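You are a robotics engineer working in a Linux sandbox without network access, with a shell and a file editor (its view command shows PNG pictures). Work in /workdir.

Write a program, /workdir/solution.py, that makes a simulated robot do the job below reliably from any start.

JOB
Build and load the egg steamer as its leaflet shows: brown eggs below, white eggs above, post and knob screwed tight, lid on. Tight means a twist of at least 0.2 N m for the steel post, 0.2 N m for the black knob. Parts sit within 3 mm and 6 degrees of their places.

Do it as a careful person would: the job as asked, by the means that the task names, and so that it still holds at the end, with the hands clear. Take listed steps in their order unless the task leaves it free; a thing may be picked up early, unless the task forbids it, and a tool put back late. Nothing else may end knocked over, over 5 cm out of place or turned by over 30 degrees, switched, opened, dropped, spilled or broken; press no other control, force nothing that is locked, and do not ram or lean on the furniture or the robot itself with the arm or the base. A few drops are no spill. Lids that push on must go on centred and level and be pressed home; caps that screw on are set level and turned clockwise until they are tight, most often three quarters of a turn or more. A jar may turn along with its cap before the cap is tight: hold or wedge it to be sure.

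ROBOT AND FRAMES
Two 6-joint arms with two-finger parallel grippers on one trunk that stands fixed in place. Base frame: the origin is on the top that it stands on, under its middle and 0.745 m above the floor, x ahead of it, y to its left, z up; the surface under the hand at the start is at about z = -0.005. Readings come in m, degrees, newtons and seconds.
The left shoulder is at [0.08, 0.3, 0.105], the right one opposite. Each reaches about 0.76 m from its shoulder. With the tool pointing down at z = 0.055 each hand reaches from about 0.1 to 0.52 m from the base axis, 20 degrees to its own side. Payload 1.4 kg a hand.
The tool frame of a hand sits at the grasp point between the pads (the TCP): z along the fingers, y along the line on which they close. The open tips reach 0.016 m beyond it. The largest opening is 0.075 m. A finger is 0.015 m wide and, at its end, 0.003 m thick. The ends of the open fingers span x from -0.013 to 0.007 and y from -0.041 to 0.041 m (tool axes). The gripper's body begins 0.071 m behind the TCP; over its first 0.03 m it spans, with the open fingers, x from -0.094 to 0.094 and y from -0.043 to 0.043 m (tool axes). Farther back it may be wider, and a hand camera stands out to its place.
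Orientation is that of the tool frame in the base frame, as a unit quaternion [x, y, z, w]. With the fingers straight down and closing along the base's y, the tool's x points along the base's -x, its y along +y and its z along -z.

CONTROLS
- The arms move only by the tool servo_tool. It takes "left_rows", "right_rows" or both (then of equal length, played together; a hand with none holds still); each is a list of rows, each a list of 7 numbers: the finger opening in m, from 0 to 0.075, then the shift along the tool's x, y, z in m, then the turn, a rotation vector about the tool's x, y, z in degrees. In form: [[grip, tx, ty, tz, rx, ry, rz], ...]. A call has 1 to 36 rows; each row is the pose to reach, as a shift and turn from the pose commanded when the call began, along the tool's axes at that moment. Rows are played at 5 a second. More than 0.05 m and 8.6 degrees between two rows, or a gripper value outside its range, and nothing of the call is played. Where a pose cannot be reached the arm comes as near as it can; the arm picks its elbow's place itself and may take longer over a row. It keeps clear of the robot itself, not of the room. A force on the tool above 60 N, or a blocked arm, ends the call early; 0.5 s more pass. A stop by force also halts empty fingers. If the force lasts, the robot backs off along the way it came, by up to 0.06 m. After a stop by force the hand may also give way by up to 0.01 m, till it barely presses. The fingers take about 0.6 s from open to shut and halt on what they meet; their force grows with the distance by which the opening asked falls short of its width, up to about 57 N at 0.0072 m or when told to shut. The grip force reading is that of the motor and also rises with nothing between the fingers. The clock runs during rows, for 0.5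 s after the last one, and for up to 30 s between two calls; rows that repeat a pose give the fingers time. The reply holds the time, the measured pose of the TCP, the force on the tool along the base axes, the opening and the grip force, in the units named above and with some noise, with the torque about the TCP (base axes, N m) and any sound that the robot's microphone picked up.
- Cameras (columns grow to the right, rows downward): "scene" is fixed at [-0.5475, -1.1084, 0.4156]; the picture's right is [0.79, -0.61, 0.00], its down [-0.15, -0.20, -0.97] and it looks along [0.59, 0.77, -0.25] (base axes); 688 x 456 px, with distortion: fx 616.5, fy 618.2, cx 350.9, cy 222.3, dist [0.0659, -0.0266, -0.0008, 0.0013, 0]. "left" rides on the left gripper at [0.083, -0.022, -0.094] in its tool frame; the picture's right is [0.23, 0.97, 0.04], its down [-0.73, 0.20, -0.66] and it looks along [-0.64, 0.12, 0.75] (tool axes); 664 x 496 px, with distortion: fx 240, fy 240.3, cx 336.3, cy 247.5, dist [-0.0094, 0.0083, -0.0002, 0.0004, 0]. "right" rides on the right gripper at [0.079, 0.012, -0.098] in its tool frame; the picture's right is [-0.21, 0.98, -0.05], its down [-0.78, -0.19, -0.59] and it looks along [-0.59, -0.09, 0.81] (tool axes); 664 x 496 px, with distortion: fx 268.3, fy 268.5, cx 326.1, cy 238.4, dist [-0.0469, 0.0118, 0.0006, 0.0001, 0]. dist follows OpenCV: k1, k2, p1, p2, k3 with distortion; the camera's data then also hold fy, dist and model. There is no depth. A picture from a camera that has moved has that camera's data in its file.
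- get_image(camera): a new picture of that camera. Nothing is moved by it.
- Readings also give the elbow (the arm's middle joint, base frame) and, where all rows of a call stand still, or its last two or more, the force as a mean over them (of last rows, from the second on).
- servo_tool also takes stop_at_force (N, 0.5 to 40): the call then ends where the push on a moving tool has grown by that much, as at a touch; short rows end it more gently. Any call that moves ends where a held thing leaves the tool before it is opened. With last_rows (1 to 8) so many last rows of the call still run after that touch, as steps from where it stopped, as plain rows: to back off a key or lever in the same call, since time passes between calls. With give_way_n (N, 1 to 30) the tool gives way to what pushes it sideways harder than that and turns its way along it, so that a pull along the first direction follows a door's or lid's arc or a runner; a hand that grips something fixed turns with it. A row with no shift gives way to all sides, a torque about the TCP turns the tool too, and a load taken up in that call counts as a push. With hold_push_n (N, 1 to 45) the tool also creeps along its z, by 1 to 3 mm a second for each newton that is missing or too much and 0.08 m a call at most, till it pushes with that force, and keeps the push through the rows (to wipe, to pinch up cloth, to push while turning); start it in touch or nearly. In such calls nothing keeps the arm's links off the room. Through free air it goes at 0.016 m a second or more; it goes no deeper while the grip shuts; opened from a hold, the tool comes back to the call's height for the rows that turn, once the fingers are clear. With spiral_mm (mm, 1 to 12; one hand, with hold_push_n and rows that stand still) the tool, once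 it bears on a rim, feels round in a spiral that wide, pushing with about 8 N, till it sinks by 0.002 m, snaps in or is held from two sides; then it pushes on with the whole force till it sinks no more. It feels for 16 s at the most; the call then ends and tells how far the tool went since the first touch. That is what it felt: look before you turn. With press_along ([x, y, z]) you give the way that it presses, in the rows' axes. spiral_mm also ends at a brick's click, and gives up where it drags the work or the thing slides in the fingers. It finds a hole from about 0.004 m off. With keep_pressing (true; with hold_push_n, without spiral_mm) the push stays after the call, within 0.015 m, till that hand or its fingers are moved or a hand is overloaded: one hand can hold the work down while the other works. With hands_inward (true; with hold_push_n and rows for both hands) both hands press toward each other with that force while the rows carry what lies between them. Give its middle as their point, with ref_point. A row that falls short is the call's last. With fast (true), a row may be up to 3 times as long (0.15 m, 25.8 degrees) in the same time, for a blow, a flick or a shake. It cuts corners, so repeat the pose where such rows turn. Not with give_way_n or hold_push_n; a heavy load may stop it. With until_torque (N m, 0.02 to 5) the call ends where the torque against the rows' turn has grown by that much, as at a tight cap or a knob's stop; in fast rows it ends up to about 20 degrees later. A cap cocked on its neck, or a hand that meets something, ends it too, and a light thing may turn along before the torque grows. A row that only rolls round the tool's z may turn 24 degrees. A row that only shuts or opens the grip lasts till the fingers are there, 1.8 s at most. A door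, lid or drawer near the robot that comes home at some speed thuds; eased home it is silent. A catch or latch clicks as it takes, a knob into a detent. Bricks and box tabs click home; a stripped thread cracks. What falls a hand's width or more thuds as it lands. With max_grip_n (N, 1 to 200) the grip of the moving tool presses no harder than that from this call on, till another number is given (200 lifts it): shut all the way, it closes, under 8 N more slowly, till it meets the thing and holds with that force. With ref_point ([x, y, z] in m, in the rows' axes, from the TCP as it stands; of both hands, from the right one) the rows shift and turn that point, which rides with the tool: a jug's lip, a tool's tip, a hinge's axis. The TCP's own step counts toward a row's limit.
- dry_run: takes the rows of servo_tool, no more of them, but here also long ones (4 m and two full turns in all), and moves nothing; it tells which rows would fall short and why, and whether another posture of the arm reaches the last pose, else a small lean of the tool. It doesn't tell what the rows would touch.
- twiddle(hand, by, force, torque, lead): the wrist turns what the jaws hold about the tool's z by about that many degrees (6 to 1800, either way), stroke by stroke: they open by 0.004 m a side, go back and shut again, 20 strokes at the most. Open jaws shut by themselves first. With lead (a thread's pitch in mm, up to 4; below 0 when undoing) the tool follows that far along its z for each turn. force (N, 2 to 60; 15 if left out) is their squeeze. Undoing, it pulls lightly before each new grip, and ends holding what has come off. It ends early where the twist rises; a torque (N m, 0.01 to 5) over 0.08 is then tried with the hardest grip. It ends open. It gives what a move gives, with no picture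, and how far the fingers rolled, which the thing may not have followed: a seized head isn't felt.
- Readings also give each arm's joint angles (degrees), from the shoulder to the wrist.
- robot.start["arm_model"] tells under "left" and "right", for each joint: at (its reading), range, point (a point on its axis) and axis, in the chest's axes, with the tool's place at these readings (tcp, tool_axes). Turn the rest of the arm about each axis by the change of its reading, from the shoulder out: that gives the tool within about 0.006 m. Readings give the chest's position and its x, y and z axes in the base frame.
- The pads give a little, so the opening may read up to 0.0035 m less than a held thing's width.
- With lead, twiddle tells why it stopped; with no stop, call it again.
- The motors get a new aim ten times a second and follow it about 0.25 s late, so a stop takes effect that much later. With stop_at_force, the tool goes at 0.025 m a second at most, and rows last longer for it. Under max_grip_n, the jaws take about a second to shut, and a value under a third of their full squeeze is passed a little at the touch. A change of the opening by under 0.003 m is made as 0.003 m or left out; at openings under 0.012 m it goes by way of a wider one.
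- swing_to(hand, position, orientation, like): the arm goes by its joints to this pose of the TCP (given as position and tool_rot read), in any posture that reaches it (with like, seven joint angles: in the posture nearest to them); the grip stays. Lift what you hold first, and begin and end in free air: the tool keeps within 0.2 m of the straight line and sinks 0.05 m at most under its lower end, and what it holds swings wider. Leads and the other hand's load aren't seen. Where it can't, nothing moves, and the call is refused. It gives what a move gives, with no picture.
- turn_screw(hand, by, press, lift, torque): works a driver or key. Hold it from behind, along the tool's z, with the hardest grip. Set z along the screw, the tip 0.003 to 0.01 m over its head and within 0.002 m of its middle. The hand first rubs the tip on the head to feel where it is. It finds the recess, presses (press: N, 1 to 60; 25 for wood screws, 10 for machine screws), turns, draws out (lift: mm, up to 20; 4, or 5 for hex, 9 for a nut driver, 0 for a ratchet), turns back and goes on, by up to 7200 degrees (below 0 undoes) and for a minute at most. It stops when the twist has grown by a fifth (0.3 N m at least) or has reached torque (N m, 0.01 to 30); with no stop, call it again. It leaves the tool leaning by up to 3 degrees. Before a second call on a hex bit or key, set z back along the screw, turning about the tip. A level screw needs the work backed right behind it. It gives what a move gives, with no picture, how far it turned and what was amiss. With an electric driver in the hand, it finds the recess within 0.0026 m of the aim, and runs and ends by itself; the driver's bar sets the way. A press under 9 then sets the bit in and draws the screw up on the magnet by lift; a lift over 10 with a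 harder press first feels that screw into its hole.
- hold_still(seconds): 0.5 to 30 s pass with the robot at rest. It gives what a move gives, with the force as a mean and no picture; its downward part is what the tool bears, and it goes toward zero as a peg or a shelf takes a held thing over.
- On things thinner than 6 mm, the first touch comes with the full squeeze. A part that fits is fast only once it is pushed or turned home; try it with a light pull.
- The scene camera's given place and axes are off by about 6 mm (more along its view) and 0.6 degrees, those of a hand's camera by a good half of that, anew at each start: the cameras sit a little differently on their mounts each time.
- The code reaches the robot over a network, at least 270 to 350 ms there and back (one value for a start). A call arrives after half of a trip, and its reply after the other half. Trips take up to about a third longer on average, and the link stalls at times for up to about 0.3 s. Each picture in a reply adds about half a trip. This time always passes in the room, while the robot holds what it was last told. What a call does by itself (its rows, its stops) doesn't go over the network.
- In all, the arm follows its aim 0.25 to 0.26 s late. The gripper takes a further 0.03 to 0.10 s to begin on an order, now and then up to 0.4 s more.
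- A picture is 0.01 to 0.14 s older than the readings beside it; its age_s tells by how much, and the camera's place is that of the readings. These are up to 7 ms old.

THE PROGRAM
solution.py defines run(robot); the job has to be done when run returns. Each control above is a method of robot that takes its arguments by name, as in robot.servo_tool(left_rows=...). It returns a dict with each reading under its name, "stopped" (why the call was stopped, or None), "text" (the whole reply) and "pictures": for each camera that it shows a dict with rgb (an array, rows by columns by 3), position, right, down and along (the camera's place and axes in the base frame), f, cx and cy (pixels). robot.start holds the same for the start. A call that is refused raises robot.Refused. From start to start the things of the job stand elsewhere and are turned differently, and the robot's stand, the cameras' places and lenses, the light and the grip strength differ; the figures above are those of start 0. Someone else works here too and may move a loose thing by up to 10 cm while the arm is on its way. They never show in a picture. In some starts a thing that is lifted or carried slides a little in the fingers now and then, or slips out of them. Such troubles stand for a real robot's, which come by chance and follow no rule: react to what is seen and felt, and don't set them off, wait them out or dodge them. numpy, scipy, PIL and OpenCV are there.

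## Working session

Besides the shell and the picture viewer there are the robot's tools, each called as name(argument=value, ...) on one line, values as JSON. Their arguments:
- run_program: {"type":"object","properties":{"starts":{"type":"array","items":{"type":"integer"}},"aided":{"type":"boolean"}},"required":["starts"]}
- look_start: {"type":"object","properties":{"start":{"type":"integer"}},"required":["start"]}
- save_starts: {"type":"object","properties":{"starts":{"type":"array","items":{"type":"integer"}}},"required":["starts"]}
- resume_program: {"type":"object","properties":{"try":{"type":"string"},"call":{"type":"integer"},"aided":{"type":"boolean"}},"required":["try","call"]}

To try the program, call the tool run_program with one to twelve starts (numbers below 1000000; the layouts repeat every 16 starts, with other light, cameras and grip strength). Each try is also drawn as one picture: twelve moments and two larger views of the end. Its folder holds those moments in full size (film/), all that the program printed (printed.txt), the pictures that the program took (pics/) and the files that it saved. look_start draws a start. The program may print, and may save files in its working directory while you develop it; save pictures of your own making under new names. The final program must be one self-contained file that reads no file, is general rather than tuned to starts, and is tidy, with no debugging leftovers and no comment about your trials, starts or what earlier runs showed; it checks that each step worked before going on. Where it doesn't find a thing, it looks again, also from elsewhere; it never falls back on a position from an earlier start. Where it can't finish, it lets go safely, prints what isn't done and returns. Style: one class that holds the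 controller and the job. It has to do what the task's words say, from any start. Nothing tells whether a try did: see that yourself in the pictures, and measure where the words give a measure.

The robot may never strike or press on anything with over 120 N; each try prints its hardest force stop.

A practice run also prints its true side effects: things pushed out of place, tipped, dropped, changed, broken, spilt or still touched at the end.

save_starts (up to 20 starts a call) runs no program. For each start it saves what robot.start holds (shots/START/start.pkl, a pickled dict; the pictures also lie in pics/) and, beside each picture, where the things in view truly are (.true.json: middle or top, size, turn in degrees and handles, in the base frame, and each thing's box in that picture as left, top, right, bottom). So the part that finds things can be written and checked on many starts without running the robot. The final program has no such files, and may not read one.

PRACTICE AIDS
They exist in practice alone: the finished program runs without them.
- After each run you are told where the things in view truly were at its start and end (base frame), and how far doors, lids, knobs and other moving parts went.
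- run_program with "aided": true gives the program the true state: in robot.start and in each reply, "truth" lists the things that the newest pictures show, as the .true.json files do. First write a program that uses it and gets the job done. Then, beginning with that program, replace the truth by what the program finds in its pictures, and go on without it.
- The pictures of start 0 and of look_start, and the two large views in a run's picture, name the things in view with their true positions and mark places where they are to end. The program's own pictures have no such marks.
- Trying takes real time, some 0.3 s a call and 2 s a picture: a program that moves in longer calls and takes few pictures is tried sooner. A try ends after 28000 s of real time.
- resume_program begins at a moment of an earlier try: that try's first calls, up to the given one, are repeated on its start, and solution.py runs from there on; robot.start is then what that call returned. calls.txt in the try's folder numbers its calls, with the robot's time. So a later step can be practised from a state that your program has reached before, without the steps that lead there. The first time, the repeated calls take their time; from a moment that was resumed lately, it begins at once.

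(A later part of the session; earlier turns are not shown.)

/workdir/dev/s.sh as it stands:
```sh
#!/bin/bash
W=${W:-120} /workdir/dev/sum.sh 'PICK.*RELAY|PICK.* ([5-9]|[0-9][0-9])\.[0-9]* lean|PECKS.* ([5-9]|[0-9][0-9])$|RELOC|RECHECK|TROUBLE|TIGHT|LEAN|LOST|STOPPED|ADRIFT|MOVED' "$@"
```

```bash
cd /workdir && cat src/i_job.py src/c_work.py src/z_run.py
```

```text
    # ------------------------------------------------------------ the steps of the leaflet

    def seated(self, name):
        return sorted((thing for thing in self.named(name) if thing.seat), key=lambda thing: self.where(thing)[2, 3])

    def check_seat(self, plan, shift, degrees):
        """Looks whether a thing that was let go sits this near to its seat."""
        thing, seat = plan.thing, self.frame(plan.seat.bearer) @ plan.pose
        T = pose((*seat[:2, 3], self.where(thing)[2, 3]), self.where(thing)[:3, :3])
        self.put(thing, thing.bearer, T, spread((0.5, 0.5, 1.5), 2))
        shown = self.look(plan.hand, *self.steamer(), thing)[-1] or self.recheck(thing)
        off = inverse(self.frame(plan.seat.bearer) @ plan.pose) @ self.where(thing)
        note('SEAT', thing.name, shown, off[:3, 3], tilt(off) / DEG)
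        if not shown or np.linalg.norm(off[:3, 3]) > shift or tilt(off) > degrees * DEG:
            raise RuntimeError(f'the {thing.name} does not sit in its place')
        thing.seat = plan.seat
        self.pin(thing)

    def pin(self, thing):
        """Notes that a seated thing is at its seat, within the play that it has there."""
        seat = self.frame(thing.bearer) @ thing.seat.pose
        heading = bearing((inverse(seat) @ self.where(thing))[:3, 0])
        self.put(thing, thing.bearer, seat @ about(Z, heading), spread((0.3, 0.3, 0.5), (0.2, 0.2, 3)))

    def fit_rack(self, tier):
        lower = self.seated('egg rack')
        heading = bearing((inverse(self.where(self.base)) @ self.where(lower[0]))[:3, 0]) if lower else 30 * DEG
        turns = heading + np.arange(0, 360, 120 if lower else 60) * DEG
        plan = self.fetch('egg rack', [self.seat('rack', self.base, pose(Z * SEAT_HEIGHTS[tier]), turns)])
        self.thread_on(plan, (STUD + 14.5) * self.scale)
        self.glide(plan.hand, self.tool_for(plan, -2), step=5)
        self.release(plan)
        self.check_seat(plan, 2.5, 2.5)

    def start_screw(self, name):
        kind = name.split()[-1]
        plan = self.fetch(name, [self.seat(kind, self.base, pose(Z * SEAT_HEIGHTS[kind]))])
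        self.thread_on(plan, STUD * self.scale)
        self.glide(plan.hand, self.tool_for(plan, 1), step=3)
        note('ONSTUD', (inverse(self.where(self.base) @ plan.pose) @ self.where(plan.thing))[:3, 3])
        self.release(plan)
        self.check_seat(plan, 8, 4)

    def roll(self, hand, tool, axis, start, end, push=0):
        """Swings the tool clockwise about a plumb axis from one angle to another. Gives the torque against it."""
        angles = np.linspace(start, end, 3 + int(abs(end - start) / (13 * DEG)))[1:]
        self.trace(hand, self.joints(hand, swung(tool, axis, -angles)), push)
        return self.reading[hand + '_ft_torque'][2]

    def screw(self, thing, height, snug):
        """Turns a screw stroke by stroke till it is tight or takes no more torque. Gives the torque reached."""
        hand, grasp, span = self.plan_stroke(thing, height * self.scale)
        if hand is None:
            raise RuntimeError(f'neither hand can turn the {thing.name}')
        note('STROKE', hand, span / DEG, tilt(grasp @ FINGERS_DOWN) / DEG)
        self.jaws[hand] = self.jaw_gap(thing)
        self.travel(hand, self.joints(hand, raised(self.where(thing) @ grasp, 22)))
        self.look(hand, *self.steamer())
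        tool, axis, marks = self.where(thing) @ grasp, self.where(thing)[:3, 3], np.linspace(0, span / 2, 6)
        self.settle(hand, raised(tool, 6), 1.5)
        idle = np.mean([self.roll(hand, raised(tool, 4), axis, *ends) for ends in zip(marks, marks[1:])])
        note('IDLE', idle)
        angle, torques = marks[-1], []
        for _ in range(int(14 * 360 * DEG / span)):
            self.roll(hand, raised(tool, 4), axis, angle, 0)
            self.settle(hand, tool, 1)
            self.set_jaws(hand, 0)
            if self.opening[hand] < 12:
                raise RuntimeError(f'the {thing.name} is not between the fingers')
            note('SHUT', self.opening[hand], self.reading[hand + '_grip_force'])
            angle, done = 0, False
            while angle < span - DEG and not done:
                start, angle = angle, min(span, angle + (5 if snug else 21) * DEG)
                torques.append(self.roll(hand, tool, axis, start, angle, min(11 + 2.5 * len(torques), 28) if snug else 6) - idle)
                note('ROLL', angle / DEG, torques[-1], self.reading[hand + '_contact_force'], screw_truth(self, thing))
                snug = max(torques[-3:]) > 0.1
                torques = torques if snug else []
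                done = sum(np.greater(torques, 1.5 * TIGHT)) > 1 or len(torques) > 13
            self.let_go(hand, self.jaw_gap(thing))
            note('LETGO', self.tool(hand)[:3, 3] - tool[:3, 3])
            if done:
                self.glide(hand, raised(self.tool(hand), 22))
                return sorted(torques)[-2]
        raise RuntimeError(f'the {thing.name} turns without getting tight')

    def tighten(self, name, *heights):
        """Screws a part home, gripping it at each of these heights till one gives ample torque."""
        thing, torque = self.seated(name)[0], 0
        for height in heights:
            if torque < 1.5 * TIGHT:
                torque = max(torque, self.screw(thing, height, torque > 0))
        note('TIGHT', name, torque)
        if torque < 1.15 * TIGHT:
            raise RuntimeError(f'the {name} took only {torque:.2f} N m')

    def find_holes(self):
        """Finds how the base and the top rack are turned, since they may have gone round with a screw."""
        rack, views = self.seated('egg rack')[-1], self.find_steamer()
        guesses = [(self.where(rack) @ rest, spread(0.3, (0.2, 0.2, 5))) for rest in rest_poses('rack', False)]
        if self.rethink(views, rack, guesses) < SUPPORT['rack']:
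            raise RuntimeError("the rack's holes are not to be seen")

    def load_egg(self, name):
        rack = self.seated('egg rack')[-1]
        holes = [pose(HOLE_CIRCLE * turn(Z * third)[:, 0] + Z * SEAT_HEIGHTS['egg']) for third in np.arange(3) * 120 * DEG]
        seats = [seat for seat in (self.seat('egg', rack, hole) for hole in holes)
                 if all(apart(seat.pose, egg.seat.pose) > 20 for egg in self.seated(name))]
        plan = self.fetch(name, seats)
        self.set_down(plan)
        self.check_seat(plan, 5, 15)

    def level_eggs(self, name):
        """Looks at the top rack's eggs from the sides and sets those anew that lean."""
        rack = self.seated('egg rack')[-1]
        for allowed in (3.5, 4, 4.5, 5, 5.5):
            while len(self.seated(name)) < KIT[name]:
                self.load_egg(name)
            eggs, views = self.seated(name), self.look_about(self.middle(rack) + 18 * Z, 55, 4, low=True)
            for egg in eggs:
                self.put(egg, rack, self.where(egg), spread(0.7, (8, 8, 0.1)))
            sightings = np.sum([[bool(self.sight(view, thing)) for thing in [rack] + eggs] for view in views], 0)
            for egg in itertools.compress(eggs, sightings[1:] < 2):
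                self.find_stance(views, egg)
            note('LEAN', sightings, *['%.1f/%s' % (tilt(self.where(egg)) / DEG, (true_of(self, egg) or '--')[1]) for egg in eggs], show_view(self, views[0]))
            leaning = [egg for egg in eggs if tilt(self.where(egg)) > allowed * DEG]
            if not leaning:
                return
            for egg in leaning:
                egg.seat, egg.studied = None, True
        raise RuntimeError(f'a {name} keeps leaning')

    def fit_glass(self, name):
        kind = name.split()[-1]
        bearer = (self.seated('glass collar') or [self.base])[0]
        plan = self.fetch(name, [self.seat(kind, bearer, pose(Z * SEAT_HEIGHTS[kind]))])
        self.thread_on(plan, SKIRT * self.scale, 7)
        self.release(plan)
        self.check_seat(plan, 2.5, 1.5)

    # ------------------------------------------------------------ the job

    def free_hand(self, hand, keep):
        """Lifts what a hand holds and, unless it is kept, sets it aside. Else looks for what it has lost, and draws it back."""
        thing = self.held(hand)
        if thing:
            seat, T = self.errand.seat, self.where(thing)
            place = self.frame(seat.bearer) @ seat.pose
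            if self.grips(hand, thing):
                if apart(T, place) < 40:
                    self.glide(hand, raised(self.tool(hand), max(0, place[2, 3] + seat.lift - T[2, 3])))
                if not keep:
                    self.errand.seat = self.nearest_stop(self.errand)
                    self.bring_over(self.errand)
                    self.put_aside(self.errand)
                return
            if apart(T, place) < 20:
                self.put(thing, seat.bearer, place, spread(2, 3))
            else:
                self.put(thing, 'table', pose((*T[:2, 3], self.table)), resting_spread(thing.kind, False))
        if not self.parked(hand):
            self.let_go(hand, min(75, self.opening[hand] + 12))
            self.lead(hand, self.standoff(hand, self.tool(hand), 50))
        if thing:
            self.relocate(thing)

    def steps(self):
        return [('finding the parts', self.survey),
                ('the lower rack', self.fit_rack, 'lower rack'),
                ('setting the post on its stud', self.start_screw, 'steel post'),
                ('tightening the post', self.tighten, 'steel post', 34, 2),
                ("finding the lower rack's holes", self.find_holes),
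                *[('a brown egg', self.load_egg, 'brown egg')] * 3,
                ('standing the brown eggs upright', self.level_eggs, 'brown egg'),
                ('the collar', self.fit_glass, 'glass collar'),
                ('the upper rack', self.fit_rack, 'upper rack'),
                ('setting the knob on the post', self.start_screw, 'black knob'),
                ('tightening the knob', self.tighten, 'black knob', 12, 7),
                ("finding the upper rack's holes", self.find_holes),
                *[('a white egg', self.load_egg, 'white egg')] * 3,
                ('standing the white eggs upright', self.level_eggs, 'white egg'),
                ('the lid', self.fit_glass, 'glass lid')]

    def attempt(self, step, *arguments):
        """Tries a step till it works, freeing the hands after each mishap. Tells if it did."""
        self.forget_mishaps()
        for mishaps in range(ATTEMPTS):
            try:
                for hand in SIDE if mishaps else ():
                    self.free_hand(hand, keep=mishaps % 3)
                step(*arguments)
                return True
            except (RuntimeError, ValueError, self.robot.Refused) as trouble:
                note('TROUBLE', trouble, '' if isinstance(trouble, RuntimeError) else traceback.format_exc())
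                print(f'Trouble: {trouble}')
        return False

    def stand_clear(self):
        for hand in SIDE:
            self.free_hand(hand, keep=False)
        for hand in SIDE:
            self.park(hand)

    def work(self):
        left = list(itertools.dropwhile(lambda step: self.attempt(*step[1:]), self.steps()))
        if not self.attempt(self.stand_clear):
            left.append(('drawing the hands back',))
        print('Not done: ' + ', '.join(step[0] for step in left) if left else 'The steamer is built and loaded.')


# ---------------------------------------------------------------- how the arms move and the parts are held

DRAG = np.array([0.25, 0.5, 0.4, 0.3, 0.3, 0.3]) * DEG
RUN_UP = np.array([1.1, -1.8, -1.5, 0, 0, 1.3]) * DEG
STIFFNESS = np.array([80, 80, 80, 10, 10, 10]) * 1000
YAWS = np.arange(0, 360, 12) * DEG
LEANS = np.array([-125, -110, -90, -70, -60, -50, -42, -34, -25, -16, -8, 0, 8, 16, 24, 32, 40, 46, 52, 58, 64, 75, 90, 110]) * DEG
PARKED = (-60, 150, 240, 0, 26)
SURVEY = [(0, 300, 220, 0, 22, 0), (40, 260, 220, 0, 22, 0), (50, 220, 160, 20, 2, 75), (55, 200, 160, 90, 0, 75),
          (-25, 230, 160, 85, 0, 75), (0, 220, 135, 0, -6, 0), (40, 230, 160, -85, 0, 75), (-25, 220, 170, -85, 10, 75),
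          (-25, 250, 200, -25, 20, 0)]
SEARCH_SPOTS = [(x, y, 0) for x in (560, 120, 340) for y in (-440, -150, 150, 440)] + [(-40, -430, 0), (-40, 430, 0)]
MOST_LEAN = 72 * DEG
HEADROOM = 65
TIGHT = 0.2
ATTEMPTS = 7


def hold(points, depth, width, spare, force, weight, hover, entry, leeway=2.2):
    """Points of a part that may go between the pads and how far beyond the TCP, the jaws' figures, the part's
    rough weight in newtons, and how high the hand hovers over a grasp and the part over its seat."""
    return SimpleNamespace(points=np.array(points, float), depth=depth, width=width, spare=spare, force=force,
                           weight=weight, hover=hover, entry=entry, leeway=leeway)


HOLDS = {
    'rack': hold([(0, 0, 11.5)], 8.5, 20, 23, 30, 0.35, 25, 36),
    'post': hold([(0, 0, 38)], 10, 17, 22, 45, 0.65, 45, 22),
    'knob': hold([(0, 0, 11)], 8.5, 22.6, 22, 30, 0.1, 30, 22),
    'collar': hold([(0, 65.2, 62), (0, -65.2, 62)], 8.5, 2.8, 24, 45, 1.25, 32, 108),
    'lid': hold([(0, 0, 70.5)], 8.5, 26.2, 22, 45, 1.25, 25, 58),
    'egg': hold([(0, 0, -2)], 5, 41.6, 17, 10, 0.5, 48, 24),
    'egg any way round': hold([(0, 0, 0)], 7, 48, 24, 10, 0.5, 48, 24, 9),
}
SEAT_HEIGHTS = {'lower rack': 32.9, 'post': 47.5, 'collar': 31.8, 'upper rack': 100, 'knob': 115, 'lid': 68.6, 'egg': 19.8}
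STUD, SKIRT = 9.5, 7


def run(robot):
    EggSteamerJob(robot).work()
```

```bash
cd /workdir && cat src/d_state.py; cat dev/off.py; cat dev/x4.py
```

```text
# ---------------------------------------------------------------- the controller and the job

def spread(shift, degrees):
    """Covariance of a pose from its standard deviations."""
    return np.diag(np.r_[np.ones(3) * shift, np.ones(3) * degrees * DEG] ** 2)


def flex(hand, q):
    """How far the joints give under the hand's weight without their motors noticing."""
    levers = carry(tool_at(hand, q), np.array([-30, 0, -90]))[..., None, :] - arm_points(hand, q)
    out, aside, _ = np.moveaxis(levers @ about(Z, q[..., 0])[..., :3, :3], (-1, -2), (0, 1))
    return np.stack([0 * out[0], 1.05 * out[0], -0.3 * out[1], 2.45 * out[2],
                     -3 * aside[3] * np.cos(q[..., 1:4].sum(-1)), 0 * out[0]], -1) * DEG / 500


def jacobian(hand, q):
    """Shift and turn of the tool, in the base's axes, for each joint."""
    T = tool_at(hand, q)
    return np.kron(np.eye(2), T[:3, :3]) @ np.array([untwist(inverse(T) @ tool_at(hand, q + step)) * 1e6
                                                     for step in np.eye(6) * 1e-6]).T


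def arm_doubt(hand):
    """Covariance of the stand's pose and the joints' zeros, which together leave the tool about right at home."""
    mix = np.eye(12)
    mix[:3, 6:] = -jacobian(hand, HOME)[:3]
    return mix @ np.diag(np.r_[2, 2, 2, np.array([0.4, 0.4, 0.2, 0.6, 0.3, 0.3, 2.8, 2.2, 2.6]) * DEG] ** 2) @ mix.T


HOME = np.array([0, 25, 75, 80, 0, 0]) * DEG
SWAY = np.array([0.14, 0.09, 0.07, 0.12, 0.1, 0.1]) * DEG
SLIDE_IN_HAND = spread((4, 0.8, 4), 4)
KEPT_VIEWS = 20
REACHES = (12, 8, 8, 5, 5, 3, 3, 2, 1.5, 1.5)


class EggSteamerJob:
    """Keeps one Kalman estimate of the arms' errors and the parts' poses, and works from it."""

    def __init__(self, robot):
        self.robot = robot
        self.reading, self.q, self.opening = {}, {}, {}
        self.take_reading(robot.start)
        self.value, self.covariance = {}, np.zeros((0, 0))
        self.add_unknown('table', [-5.], [[5. ** 2]])
        self.add_unknown('scale', [1.04], [[0.06 ** 2]])
        self.add_unknown('scene', np.zeros(6), spread((6, 6, 12), 0.6))
        self.mount, self.sways, self.serial = {}, {}, itertools.count()
        self.first_views = {hand: make_view(hand, robot.start['pictures'][hand]) for hand in SIDE}
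        for hand in SIDE:
            self.mount[hand] = inverse(tool_at(hand, self.q[hand])) @ self.first_views[hand].given
            self.add_unknown((hand, 'mount'), np.zeros(6), spread((2.2, 2.2, 5), 0.35))
            self.add_unknown((hand, 'arm'), np.r_[-1, 0, -2.8, 0, -0.9 * DEG, np.zeros(7)], arm_doubt(hand))
            self.sways[hand] = [(next(self.serial), self.q[hand])]
            self.add_unknown(self.sways[hand][0][0], np.zeros(6), np.diag(SWAY ** 2))
        self.things, self.base, self.errand, self.latest, self.search_spots = [], None, None, None, SEARCH_SPOTS
        self.start_motion()

    def take_reading(self, reply):
        self.reading = reply
        for hand, side in SIDE.items():
            a = reply[hand + '_joint angles']
            axes = tool_at(hand, np.array([-side * a[0], a[1], a[3], a[4], side * (90 - a[5]), -side * a[6]]) * DEG)[:3, :3]
            self.q[hand] = joints_for(hand, pose(np.multiply(reply[hand + '_position'], 1000), axes))
            self.opening[hand] = 1000 * reply[hand + '_gripper_width']

    # ------------------------------------------------------------ the estimate

    @property
    def scale(self):
        return self.value['scale'][0]

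    @property
    def table(self):
        return self.value['table'][0]

    def slots(self, *names):
        ends = dict(zip(self.value, np.cumsum([len(v) for v in self.value.values()])))
        return np.concatenate([np.arange(ends[name] - len(self.value[name]), ends[name]) for name in names])

    def drop_unknown(self, name):
        if name in self.value:
            gone = self.slots(name)
            self.covariance = np.delete(np.delete(self.covariance, gone, 0), gone, 1)
            del self.value[name]

    def add_unknown(self, name, value, covariance):
        self.drop_unknown(name)
        self.value[name] = np.array(value, float)
        self.covariance = np.pad(self.covariance, (0, len(value)))
        self.loosen(name, covariance)

    def loosen(self, name, covariance):
        self.covariance[np.ix_(self.slots(name), self.slots(name))] += covariance

    def snapshot(self):
        return {name: value.copy() for name, value in self.value.items()}, self.covariance.copy()

    def kept_sway(self, hand, q):
        """The share of the joints' latest play and flex that still holds in another posture."""
        way = np.linalg.norm(q - self.sways[hand][-1][1], axis=-1, keepdims=True)
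        return np.exp(-way / (25 * DEG))

    def renew_sway(self, hand):
        old, new, kept = self.sways[hand][-1][0], next(self.serial), self.kept_sway(hand, self.q[hand])
        if kept > 0.99:
            return
        self.add_unknown(new, kept * self.value[old], np.zeros((6, 6)))
        self.covariance[self.slots(new)] = kept * self.covariance[self.slots(old)]
        self.covariance[:, self.slots(new)] = kept * self.covariance[:, self.slots(old)]
        self.loosen(new, (1 - kept ** 2) * np.diag(SWAY ** 2))
        self.loosen((hand, 'arm'), (1 - kept) * np.diag(np.r_[[0.1] * 3, [0.015 * DEG] * 9] ** 2))
        self.sways[hand].append((new, self.q[hand]))
        if len(self.sways[hand]) > KEPT_VIEWS:
            self.drop_unknown(self.sways[hand].pop(0)[0])

    def tool(self, hand, q=None, sway=None):
        """Where the tool truly is at these joint readings."""
        q = self.q[hand] if q is None else q
        if sway is None:
            sway = self.kept_sway(hand, q) * self.value[self.sways[hand][-1][0]]
        return self.stand(hand) @ tool_at(hand, q + self.value[hand, 'arm'][6:] + sway + flex(hand, q))

    def stand(self, hand):
        return pose(SHOULDER[hand]) @ twist(self.value[hand, 'arm']) @ pose(-SHOULDER[hand])

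    def joints(self, hand, T):
        """The joint readings at which the tool truly is at this pose."""
        q = joints_for(hand, inverse(self.stand(hand)) @ T) - self.value[hand, 'arm'][6:]
        q -= flex(hand, q)
        return q - self.kept_sway(hand, q) * self.value[self.sways[hand][-1][0]]

    def camera(self, view):
        if view.camera == 'scene':
            return view.given @ twist(self.value['scene'])
        return self.tool(view.camera, view.q, self.value[view.sway]) @ self.lens_mount(view.camera)

    def lens_mount(self, hand):
        return self.mount[hand] @ twist(self.value[hand, 'mount'])

    def frame(self, bearer):
        if bearer == 'table':
            return pose(Z * self.table)
        return self.tool(bearer) if isinstance(bearer, str) else self.where(bearer)

    def where(self, thing):
        change = self.value[thing.key]
        return self.frame(thing.bearer) @ pose(thing.pose[:3, 3] + change[:3], turn(change[3:]) @ thing.pose[:3, :3])

    def put(self, thing, bearer, T, covariance, pivot=None):
        """Notes that a thing is at pose T and goes with the table, a hand or another thing."""
        thing.bearer, thing.pose = bearer, inverse(self.frame(bearer)) @ T
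        lever = np.eye(6)
        if pivot is not None:
            lever[:3, 3:] = np.cross(np.eye(3), thing.pose[:3, 3] - pivot).T
        self.add_unknown(thing.key, np.zeros(6), lever @ covariance @ lever.T)

    def unknowns_of(self, bearer):
        if bearer == 'table':
            return ['table']
        if isinstance(bearer, str):
            return [(bearer, 'arm'), self.sways[bearer][-1][0]]
        return [bearer.key] + self.unknowns_of(bearer.bearer)

    def linearise(self, model, names):
        """A model's pose and scale, and their slopes by the whole estimate."""
        M, scale = model()
        back, slopes = inverse(M), np.zeros((7, len(self.covariance)))
        for name in set(names):
            for i, slot in enumerate(self.slots(name)):
                self.value[name][i] += 1e-5
                moved, grown = model()
                self.value[name][i] -= 1e-5
                D = back @ moved
                slopes[:, slot] = np.array([*D[:3, 3], D[2, 1], D[0, 2], D[1, 0], grown - scale]) * 1e5
        return M, scale, slopes

    def learn(self, model, names, fit, floor):
        """Iterated Kalman step with an outline fit; the floor is what the fit itself may be off by."""
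        values, vectors = np.linalg.eigh(fit.information)
        root = (vectors * np.sqrt(np.maximum(values, 1e-9))).T
        wanted, noise = np.linalg.solve(root.T, fit.pull), np.eye(7) + root @ floor @ root.T
        start = np.concatenate(list(self.value.values()))
        change, cuts = np.zeros(len(start)), np.cumsum([len(v) for v in self.value.values()])[:-1]
        for _ in range(3):
            M, scale, slopes = self.linearise(model, names)
            H = root @ slopes
            miss = wanted - root @ np.r_[untwist(inverse(fit.pose) @ M), scale - fit.scale] + H @ change
            gain = np.linalg.solve(H @ self.covariance @ H.T + noise, H @ self.covariance).T
            step, change = gain @ miss - change, gain @ miss
            self.value = dict(zip(self.value, np.split(start + change, cuts)))
            if np.abs(slopes @ step)[3:6].max() < 0.5 * DEG:
                break
        self.covariance -= gain @ (H @ self.covariance)
        self.covariance = (self.covariance + self.covariance.T) / 2

    # ------------------------------------------------------------ seeing

    def view(self, camera):
        view = make_view(camera, self.robot.get_image(camera=camera)['pictures'][camera])
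        for hand in SIDE:
            self.renew_sway(hand)
        if camera in SIDE:
            view.q, view.sway, view.opening = self.q[camera], self.sways[camera][-1][0], self.opening[camera]
            view.free = gripper_mask(view, self.lens_mount(camera), view.opening)
        return view

    def sight_fingers(self, views):
        """Finds how a camera sits on its hand from the fingers in pictures that share one opening."""
        hand, lines = views[0].camera, finger_outline(views[0].camera, views[0].opening)
        view = make_view(hand, dict(views[0].picture, rgb=np.mean([v.picture['rgb'] for v in views], 0)))

        def model():
            return inverse(self.lens_mount(hand)), 1.0

        floor = np.diag(np.r_[[0.15] * 3, [0.1 * DEG] * 3, 1e-4] ** 2)
        M, scale, slopes = self.linearise(model, [(hand, 'mount')])
        fit = fit_outline(view, M, scale, lambda N, _: lines[in_picture(view, project(view, carry(N, lines[:, :3])))],
                          slopes @ self.covariance @ slopes.T + floor, (24, 16, 12, 8, 5, 3, 2, 1.5))
        if fit and fit.support > 0.5:
            self.learn(model, [(hand, 'mount')], fit, floor)

    def visible_lines(self, view, thing):
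        """A function that gives the thing's unhidden outline for a pose in the camera's frame."""
        camera, here = self.camera(view), self.where(thing)
        sight = unit(here[:3, 3] - camera[:3, 3])
        screens = [(pose(-shoulder) @ camera, [(0, 40, -105, 45)]) for shoulder in SHOULDER.values()
                   if rod_gap(shoulder, camera[:3, 3], here[:3, 3], 190) < 0]
        for other in self.things:
            there = self.where(other)
            if other is not thing and np.linalg.norm(np.cross(there[:3, 3] - camera[:3, 3], sight)) < 190:
                screens.append((inverse(there) @ camera, SHAPES[other.kind]['solids']))

        def visible(M, scale):
            lines = outline(thing.kind, inverse(M)[:3, 3] / scale)
            points = carry(M, lines[:, :3] * scale)
            shown = in_picture(view, project(view, points)) & (points[:, 2] > 20)
            for into, solids in screens:
                shown &= ~hidden(carry(into, points) / scale, into[:3, 3] / scale, solids, -1)
            visible.share = shown.mean()
            return lines[shown]

        return visible

    def measure(self, view, thing, start=None, widely=False):
        """Fits a thing's outline in a picture, near where it is thought to be."""
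        def model():
            return inverse(self.camera(view)) @ self.where(thing), self.scale

        hand = view.camera
        names = ['scale'] + self.unknowns_of(thing)
        names += [(hand, 'arm'), (hand, 'mount'), view.sway] if hand in SIDE else ['scene']
        visible = self.visible_lines(view, thing)
        lines = visible(*model())
        if len(lines) < 12:
            return None
        M, scale, slopes = self.linearise(model, names)
        blur = np.linalg.norm(M[:3, 3]) / view.focus[0]
        size = np.linalg.norm(np.ptp(lines[:, :3], axis=0)) / 2
        floor = np.diag(np.r_[[0.3 * blur] * 3, [0.4 * blur / size] * 3, 0.4 * blur / size] ** 2)
        prior = slopes @ self.covariance @ slopes.T + floor
        rows = edge_gaps(view, M, scale, lines, 1)[2]
        doubt = 2.5 * np.sqrt(((rows @ prior) * rows).sum(1).max())
        starts = [(start, doubt + 3 if start is None else 6)]
        if thing.kind == 'post' and doubt * blur > 2:
            across = unit(np.cross(inverse(M)[:3, 3], Z))
            starts += [(M @ pose(across * shift), 4) for shift in (-6, -3, 0, 3, 6)]
        if widely:
            variances, ways = np.linalg.eigh(prior[:3, :3])
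            starts += [(M @ pose(ways[:, 1:] @ (np.sqrt(variances[1:]) * spot)), 10)
                       for radius in (0.8, 1.8) for spot in ring(radius, 0, 8)[:, :2]]
        fits = [fit_outline(view, M, scale, visible, prior, [r for r in REACHES if r < widest], start)
                for start, widest in starts]
        fit = max(filter(None, fits), key=lambda fit: fit.support - 0.01 * fit.strain, default=None)
        if fit:
            fit.share, fit.blur = visible.share, blur
            fit.accept = lambda: self.learn(model, names, fit, floor)
        return fit
"offline harness"
import pickle,glob,sys,time,os
for f in sorted(glob.glob('/workdir/src/[a-c]_*.py')): exec(open(f).read())
exec(''.join(open(f).read() for f in sorted(glob.glob('/workdir/src/[d-x]_*.py'))))
if not hasattr(EggSteamerJob,'start_motion'): EggSteamerJob.start_motion=lambda s:None
np.set_printoptions(precision=2,suppress=True,linewidth=200)
def show(ims,cols=2,fn='/workdir/dev/m.png',sc=1):
    h=max(i.shape[0] for i in ims);w=max(i.shape[1] for i in ims);W=np.zeros((h*((len(ims)+cols-1)//cols),w*cols,3),np.uint8)
    for i,im in enumerate(ims): W[i//cols*h:i//cols*h+im.shape[0],i%cols*w:i%cols*w+im.shape[1]]=im
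    cv2.imwrite(fn,cv2.resize(W[...,::-1],None,fx=sc,fy=sc,interpolation=cv2.INTER_AREA))
KIND={'steamer base':'base','egg rack':'rack','glass collar':'collar','glass lid':'lid','brown egg':'egg','white egg':'egg','black knob':'knob','steel post':'post'}
RUNS=sorted([f.split('/')[-2] for f in glob.glob('/workdir/runs/00[789]_*/log.pkl')],key=lambda r:int(r.split('start')[1]))
def replay(run):
    st,log=pickle.load(open(f'/workdir/runs/{run}/log.pkl','rb'))
    rb=SimpleNamespace(start=st);job=EggSteamerJob(rb);V=[];truth={}
    def gen():
        for n,k,r,cmd in log:
            if 'left_position' in r: job.take_reading(r)
            for c in r['pictures']:
                rb.get_image=lambda camera:r
                v=job.view(c);v.truth=r.get('truth') or [];yield v
    return job,gen()
def alltruth(V):
    T=[]
    for v in V[::-1]:
        for o in v.truth:
            if o['name'] in KIND and not any(p['name']==o['name'] and np.hypot(*np.subtract(p['centre'],o['centre'])[:2])<.02 for p in T): T.append(o)
    return T
def overlay(job,v,k=1,things=None,gamma=.8):
    im=cv2.resize((255*(np.asarray(v.picture['rgb'])/255)**gamma).astype(np.uint8),None,fx=k,fy=k,interpolation=cv2.INTER_CUBIC)
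    cs=cv2.findContours(cv2.resize(v.free.astype(np.uint8),None,fx=k,fy=k),cv2.RETR_LIST,cv2.CHAIN_APPROX_NONE)[0];cv2.drawContours(im,cs,-1,(0,90,255),1)
    for t in job.things if things is None else things:
        M=inverse(job.camera(v))@job.where(t);L=job.visible_lines(v,t)(M,job.scale)
        for p in project(v,carry(M,L[:,:3]*job.scale)): cv2.circle(im,tuple((((p+.5)*k-.5)*16).astype(int)),14,(0,255,0),-1,cv2.LINE_AA,4)
    return im if v.camera=='scene' else np.ascontiguousarray(im[::-1,::-1])
VERB=[1]
def note(*a):
    if VERB[0]: print(*['%.2f'%x if isinstance(x,(float,np.floating)) else x for x in a])
def prep(run):
    job,V=replay(run);V=list(V);T=alltruth(V);job.S=[v for v in V if v.camera=='scene'];V=[v for v in V if v.camera!='scene']
    for h in SIDE:
        for w in(75,0): job.sight_fingers([v for v in V if v.camera==h and abs(v.opening-w)<1])
    for v in V: v.free=gripper_mask(v,job.lens_mount(v.camera),v.opening)
    return job,V,T
def cached(s):
    job=EggSteamerJob.__new__(EggSteamerJob);job.__dict__=pickle.load(open(f'/workdir/dev/cache/{s}.pkl','rb'));job.set_clutter(job.clutter)
    for h in SIDE: job.q[h]=posture(h,*PARKED);job.aim[h]=job.q[h]
    return job
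import json
from PIL import Image
def at(run,call):
    "job state just before the picture of this call is used, and the view"
    d,c,sway,truth=pickle.load(open(f'/workdir/runs/{run}/st/%03d.pkl'%call,'rb'))
    j=EggSteamerJob.__new__(EggSteamerJob);j.__dict__=d
    F=sorted(glob.glob(f'/workdir/runs/{run}/pics/*.png'),key=lambda f:int(f.split('/')[-1].split('_')[0]));C=calls(run)
    f=F[C.index(call)-len(C)];assert c in f
    P=json.load(open(f[:-3]+'json'));P['rgb']=np.array(Image.open(f).convert('RGB'));v=make_view(c,P)
    v.q,v.sway,v.opening=j.q[c],sway,j.opening[c];v.free=gripper_mask(v,j.lens_mount(c),v.opening);v.truth=truth;v.call=call
    return j,v
def calls(run): return sorted(int(f.split('/')[-1][:-4]) for f in glob.glob(f'/workdir/runs/{run}/st/*.pkl'))
def why(job,hand,tool,thing,opening=40,lift=22):
    q=job.joints(hand,raised(tool,np.array([0,1.])*lift));p,r=job.body(hand,q,opening);o=[t for t in job.things if t is not thing]
    j=np.minimum(q-JOINT_LOW,JOINT_HIGH-q).min(0).argmin();g=job.robot_gap(hand,q,p,posture(OTHER[hand],*PARKED))-r
    return 'lee %.0f(j%d) things %.0f robot %.0f(b%d) clut %.0f table %.0f'%(leeway(q).min(),j+1,(job.gap_to(o,p)-r).min(),g.min(),g.min(0).argmin()-len(r),(job.clutter_gap(p)-r).min(),(p[...,2]-job.table-r).min()),leeway(q).min()
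def experiment(robot):
    import glob
    if robot.start['time_s']>1:
        c=[f for f in glob.glob('/workdir/runs/*/job_*_t%.1f.pkl'%robot.start['time_s'])]
        job=load(robot,sorted(c)[-1])
    else:
        job=EggSteamerJob(robot);job.done=0
    def keep():
        job.command('hold_still',seconds=.5)
        save(job,'%02d_c%d_t%.1f'%(job.done,CALLS[0],job.reading['time_s']))
    for name,f,*a in job.steps()[job.done:]:
        note('STEP',name,job.reading['time_s'],time.strftime('%X'),'MB',__import__('resource').getrusage(0).ru_maxrss//1024,'cpu',time.process_time())
        if not job.attempt(f,*a): print('FAILED',name);break
        job.done+=1;keep()
    job.attempt(job.stand_clear)
ATTEMPTS=5
```

```bash
cd /workdir && cp -r src src_ctx6 && dev/s.sh 028_start47 | tail -30; grep -n "HULLS\|EXTENT =" -A6 src/b_shapes.py | head -60; grep -n "def part_gap" -A22 src/b_shapes.py
```

```text
1197 MOVED white egg [0.314, -0.024, 0.117] [-1.  4.  0.] 2
1197 MOVED white egg [0.335, 0.039, 0.117] [-4.  6.  1.] 0
1197 MOVED steel post [0.307, 0.015, 0.082] [-3.  3.  0.] 0
1197 MOVED black knob [0.306, 0.015, 0.125] [-3.  3.  0.] 0
1199 MOVED steamer base [0.304, 0.019, 0.022] [-11.  -5.   0.] 0
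1199 MOVED egg rack [0.304, 0.018, 0.104] [-11.  -4.   0.] 0
1199 MOVED glass collar [0.304, 0.018, 0.065] [-10.  -4.   0.] 0
1199 MOVED egg rack [0.303, 0.018, 0.034] [-10.  -4.   0.] 0
1199 MOVED brown egg [0.265, 0.021, 0.047] [-11.  -4.   0.] 7
1199 MOVED brown egg [0.324, 0.049, 0.047] [-12.  -4.   0.] 21
1199 MOVED brown egg [0.32, -0.016, 0.047] [-11.  -4.   0.] 4
1199 MOVED white egg [0.313, -0.019, 0.117] [-13.  -6.   0.] 26
1199 MOVED white egg [0.267, 0.028, 0.117] [-11.  -3.   0.] 9
1199 MOVED white egg [0.331, 0.045, 0.117] [-12.  -5.   0.] 19
1199 MOVED steel post [0.304, 0.019, 0.082] [-11.  -5.   0.] 0
1199 MOVED black knob [0.304, 0.019, 0.125] [-11.  -5.   0.] 0
1200 LOST STEAMER
1214 TROUBLE the left hand touches something 
1214 TROUBLE the left arm has no free way 
1231 MOVED glass lid [0.339, -0.228, 0.044] [  1.   8. -11.] 0
1232 MOVED glass lid [0.34, -0.22, 0.033] [-4. 10.  0.] 0
1233 MOVED glass lid [0.336, -0.21, 0.033] [11. 19.  0.] 0
1236 RELOCATE glass lid [ 393.61 -355.17   32.86] 0
1261 LOST STEAMER
1316 TROUBLE the glass lid does not go on 
1319 STOPPED [-13.63  -2.8  106.58  29.32  -1.15   2.34] [-59.56 -32.45  99.95  86.     0.02   0.13]
1321 TROUBLE the left hand was stopped: stopped in row 21 (left hand): the held thing left the tool; the commanded pose 
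1324 RELOCATE glass lid [440.82 303.44  32.89] 0
1346 LOST STEAMER
1399 TROUBLE the glass lid does not go on 
32:EXTENT = {'base': 90, 'rack': 60, 'post': 42, 'knob': 17, 'collar': 71, 'lid': 71, 'egg': 27}
33-EGG_SUPPORT = np.array([24.1, -0.47, 3.1, 0.47, -0.22])
34-
35-
36-def ring(radius, height, count, x=0, y=0):
37-    angles = (np.arange(count) + 0.5) * 2 * np.pi / count
38-    lines = np.zeros((len(angles), 7))
--
101:HULLS = {kind: hull_points(kind) for kind in SHAPES}
102-
103-
104-def hidden(points, eye, solids, skin=0.6):
105-    """Which points lie behind one of the solid rings."""
106-    rays = eye - points + 1e-9
107-    a, b, c = (rays[:, :2] ** 2).sum(1), (points * rays)[:, :2].sum(1), (points[:, :2] ** 2).sum(1)
149:def part_gap(kind, points, filled=False):
150-    """Signed distance to a part, in its own frame."""
151-    (x, y, z), r = points.T, level(points)
152-    if kind == 'egg':
153-        return np.hypot(r, np.maximum(np.abs(z) - 6, 0)) - 20.8
154-    pieces = SHAPES[kind]['solids'] + SHAPES[kind].get('glass', []) + SHAPES[kind].get('hollow', []) * filled
155-    inner, outer, low, high = np.array(pieces).T[:, :, None]
156-    gaps = box_gap(np.maximum(np.where(inner, inner, -99) - r, r - outer), np.maximum(low - z, z - high)).min(0)
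157-    if kind == 'base':
158-        return np.minimum(gaps, box_gap(np.abs(np.abs(x) - 78) - 12, np.abs(y) - 19, np.abs(z - 24) - 5))
159-    return gaps
160-
161-
162-# ---------------------------------------------------------------- the gripper
163-
164-FINGER_TIP = [(7.65, 1.65, 11.66), (7.18, -0.74, 12.14), (-4.84, -1.34, 10.03), (-54.07, 1.65, -45.21)]
165-FINGER_EDGES = (np.array([(5.97, 23.2, -64.08), (7.95, 21.63, -51.95), (8.17, 6.06, -15.3)] + FINGER_TIP),
166-                np.array([(7.64, 23.55, -62.76), (8.02, 23.43, -56.2), (7.91, 6.38, -15.37)] + FINGER_TIP))
167-
168-
169-def finger_corners(hand, opening):
170-    return [((edge + Y * opening / 2) * [1, side, 1], side)
171-            for edge, side in zip(FINGER_EDGES, (SIDE[hand], -SIDE[hand]))]
```

```bash
cd /workdir && cat dev/g4.py; grep -n "def fit_outline" -A50 src/c_vision.py; grep -n "SUPPORT =" src/*.py
```

```text
from off import *
for run,call,f in (('023_start47',69,lambda j:[j.base]+[t for t in j.things if t.bearer is j.base]),('023_start57',318,lambda j:[j.held('left')]),('023_start57',321,lambda j:[j.held('left')])):
    j,v=at(run,call)
    for t in f(j):
        t0=time.time();print(j.sight(v,t),j.middle(t),tilt(j.where(t))/DEG,time.time()-t0)
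89:def fit_outline(view, M, scale, visible, prior, reaches, start=None):
90-    """Pulls an outline onto the picture's edges, within a prior covariance of shift, turn and scale."""
91-    stiffness = np.linalg.inv(prior)
92-    change = np.zeros(7) if start is None else np.r_[untwist(inverse(M) @ start), 0]
93-    for reach in reaches:
94-        N, size = M @ twist(change), scale + change[6]
95-        lines = visible(N, size)
96-        if len(lines) < 8:
97-            return None
98-        gaps, found, slopes = edge_gaps(view, N, size, lines, reach)
99-        step = np.zeros(7)
100-        for _ in range(4):
101-            weights = found / (1 + ((gaps - slopes @ step) / (0.4 * reach)) ** 2) ** 2 / (0.4 * reach) ** 2
102-            information = slopes.T * weights @ slopes
103-            step = np.linalg.solve(information + stiffness, slopes.T * weights @ gaps - stiffness @ change)
104-        change = np.r_[untwist(twist(change) @ twist(step)), change[6] + step[6]]
105-    misses = gaps - slopes @ step
106-    return SimpleNamespace(pose=M @ twist(change), scale=scale + change[6], information=information,
107-                           pull=slopes.T * weights @ misses, strain=float(change @ stiffness @ change),
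108-                           support=np.mean(found & (np.abs(misses) < 0.9)), closeness=np.mean(found * np.exp(-(misses / 0.5) ** 2)))
109-
110-
111-SKY_STEP, SKY_ROWS, SKY_COLUMNS, EDGE_WAYS = 0.3 * DEG, 320, 1200, 12
112-
113-
114-def on_sky(rays, tangents):
115-    """Row (from straight down), column (bearing) and edge direction of world rays."""
116-    east = unit(np.stack([-rays[..., 1], rays[..., 0], 0 * rays[..., 0]], -1))
117-    way = np.arctan2((tangents * np.cross(unit(rays), east)).sum(-1), (tangents * east).sum(-1))
118-    row = np.arctan2(np.hypot(rays[..., 0], rays[..., 1]), -rays[..., 2]) / SKY_STEP
119-    column = np.arctan2(rays[..., 1], rays[..., 0]) / SKY_STEP
120-    return np.minimum(row.round().astype(int), SKY_ROWS - 1), column.round().astype(int), way / np.pi * EDGE_WAYS
121-
122-
123-def world_rays(view, camera, pixels):
124-    matrix = np.array([[view.focus[0], 0, view.centre[0]], [0, view.focus[1], view.centre[1]], [0, 0, 1]])
125-    flat = cv2.undistortPoints(np.asarray(pixels, float).reshape(-1, 1, 2), matrix, view.lens)[:, 0]
126-    return unit(np.c_[flat, np.ones(len(flat))]) @ camera[:3, :3].T
127-
128-
129-def sky_maps(view, camera):
130-    """Packed maps of the nearness to an edge, by edge direction, over the rays about the camera's plumb line.
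131-
132-    In these maps a thing that circles the camera's foot only shifts along the columns."""
133-    gx, gy = gradients(view)
134-    xx, yy, xy = (cv2.GaussianBlur((a * b).sum(2), (0, 0), 0.6) for a, b in ((gx, gx), (gy, gy), (gx, gy)))
135-    angle, strength = 0.5 * np.arctan2(2 * xy, xx - yy), np.sqrt(np.hypot(xx - yy, 2 * xy)) / view.grain
136-    edges = cv2.Canny((50 * strength * np.cos(angle)).astype(np.int16), (50 * strength * np.sin(angle)).astype(np.int16),
137-                      75, 140, L2gradient=True)
138-    edges[0, 0] = 255
139-    v, u = np.nonzero(edges)
src/b_shapes.py:33:EGG_SUPPORT = np.array([24.1, -0.47, 3.1, 0.47, -0.22])
src/c_vision.py:226:SUPPORT = {'base': 0.6, 'rack': 0.55, 'post': 0.5, 'knob': 0.65, 'collar': 0.5, 'lid': 0.5, 'egg': 0.7}
```

```bash
cd /workdir && ls runs | tail -30; cat dev/devtail.py | head -120
```

```text
019_start56
019_start60
019_start62
020_start53
021_start31
022_start31
023_start47
023_start51
023_start57
023_start58
024_start47
024_start51
024_start57
024_start58
025_start47
025_start50
025_start52
025_start53
025_start54
025_start56
025_start59
025_start61
026_start47
026_start50
026_start53
026_start54
026_start56
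026_start59
027_start47
028_start47

# ---- dev only
import pickle,os,time,sys,traceback
np.set_printoptions(precision=2,suppress=True,linewidth=220)
LOG=open('notes.txt','w');CALLS=[0];TRUTH={};JOB=[None]
def note(*a):
    print(CALLS[0],*['%.2f'%x if isinstance(x,(float,np.floating)) else x for x in a],file=LOG,flush=True)
class Spy:
    def __init__(s,r): s.r=r;s.start=r.start;s.Refused=r.Refused
    def __getattr__(s,n):
        def f(**k):
            CALLS[0]+=1
            r=getattr(s.r,n)(**k);s.last=r
            if r.get('truth'):
                H=[t.name for t in JOB[0].things if t.bearer in list(SIDE)] if JOB[0] else []
                if len(r['truth'])==len(TRUTH.get('t',[])) and n!='get_image':
                    for a,b in zip(TRUTH['t'],r['truth']):
                        d=np.subtract(b['centre'],a['centre'])*1000
                        if a['name']==b['name'] and a['name'] not in H and 3.5<np.hypot(*d[:2])<120: note('MOVED',a['name'],a['centre'],d,b.get('tilt'))
                TRUTH['t']=r['truth']
            extra={a:b for a,b in r.items() if a not in('text','truth','pictures','time_s') and not a.startswith(('left_','right_','chest','left joints','right joints')) and b}
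            if extra: note('EXTRA',n,extra)
            return r
        return f
def true_of(job,t):
    c=[o for o in TRUTH.get('t',[]) if o['name']==t.name]
    if not c: return None
    o=min(c,key=lambda o:np.linalg.norm(np.multiply(o['centre'],1000)-job.middle(t)))
    return [round(x*1000,1) for x in o['centre']],o['tilt'],o['yaw'],[round(x*1000,1) for x in o['foot_top_z']]
def screw_truth(job,t):
    a,b=true_of(job,t),true_of(job,job.base)
    return a and b and ('rel',(a[2]-b[2])%360,'z',a[3][0],'base',b[0][:2],b[2])
def tell(job,*ts):
    for t in ts: note('  est',t.name,job.middle(t),'z0 %.1f tilt %.1f'%(job.where(t)[2,3],tilt(job.where(t))/DEG),'true',true_of(job,t))
def save(job,tag):
    d={k:v for k,v in job.__dict__.items() if k not in('robot','clutter_gaps','reading','latest','first_views')};d['first_views']={h:SimpleNamespace(**{k:x for k,x in v.__dict__.items() if k in('camera','focus','centre','lens','free')}) for h,v in job.first_views.items()};d['calls']=CALLS[0]
    pickle.dump(d,open(f'job_{tag}.pkl','wb'));note('SAVED',tag)
def load(robot,path):
    job=EggSteamerJob.__new__(EggSteamerJob);job.__dict__=pickle.load(open(path,'rb'));job.robot=robot;job.set_clutter(job.clutter);job.take_reading(robot.start);CALLS[0]=job.calls
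    return job
def overlay(job,v,k=2,gamma=.8):
    im=cv2.resize((255*(np.asarray(v.picture['rgb'])/255)**gamma).astype(np.uint8),None,fx=k,fy=k,interpolation=cv2.INTER_CUBIC)
    for t in job.things:
        M=inverse(job.camera(v))@job.where(t);L=job.visible_lines(v,t)(M,job.scale)
        for p in project(v,carry(M,L[:,:3]*job.scale)): cv2.circle(im,tuple((((p+.5)*k-.5)*16).astype(int)),18,(0,255,0),-1,cv2.LINE_AA,4)
    return im if v.camera=='scene' else np.ascontiguousarray(im[::-1,::-1])
_view,_look=EggSteamerJob.view,EggSteamerJob.look
LAST=[None]
def view(s,c):
    LAST[0]=v=_view(s,c);JOB[0]=s;v.call=CALLS[0]
    if c in SIDE:
        d=untwist(inverse(tool_at(c,v.q)@s.mount[c])@v.given)
        if np.abs(d[3:]).max()>.25*DEG: note('CREEP',d[:3],d[3:]/DEG)
    if s.things:
        d={k:x for k,x in s.__dict__.items() if k not in('robot','clutter_gaps','reading','clutter','first_views','latest')}
        os.makedirs('st',exist_ok=True);pickle.dump((d,c,getattr(v,'sway',0),TRUTH.get('t')),open('st/%03d.pkl'%CALLS[0],'wb'))
    return v
def show_view(s,v):
    os.makedirs('ov',exist_ok=True);cv2.imwrite('ov/%03d.jpg'%v.call,overlay(s,v)[...,::-1]);return 'ov %d'%v.call
def look(s,h,*ts,**k):
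    r=_look(s,h,*ts,**k);note('look',h,r);tell(s,*ts)
    os.makedirs('ov',exist_ok=True);cv2.imwrite('ov/%03d.jpg'%CALLS[0],overlay(s,LAST[0])[...,::-1])
    return r
EggSteamerJob.view,EggSteamerJob.look=view,look
def run(robot):
    try: experiment(Spy(robot))
    except Exception:
        note(traceback.format_exc());print(traceback.format_exc().splitlines()[-1])
```

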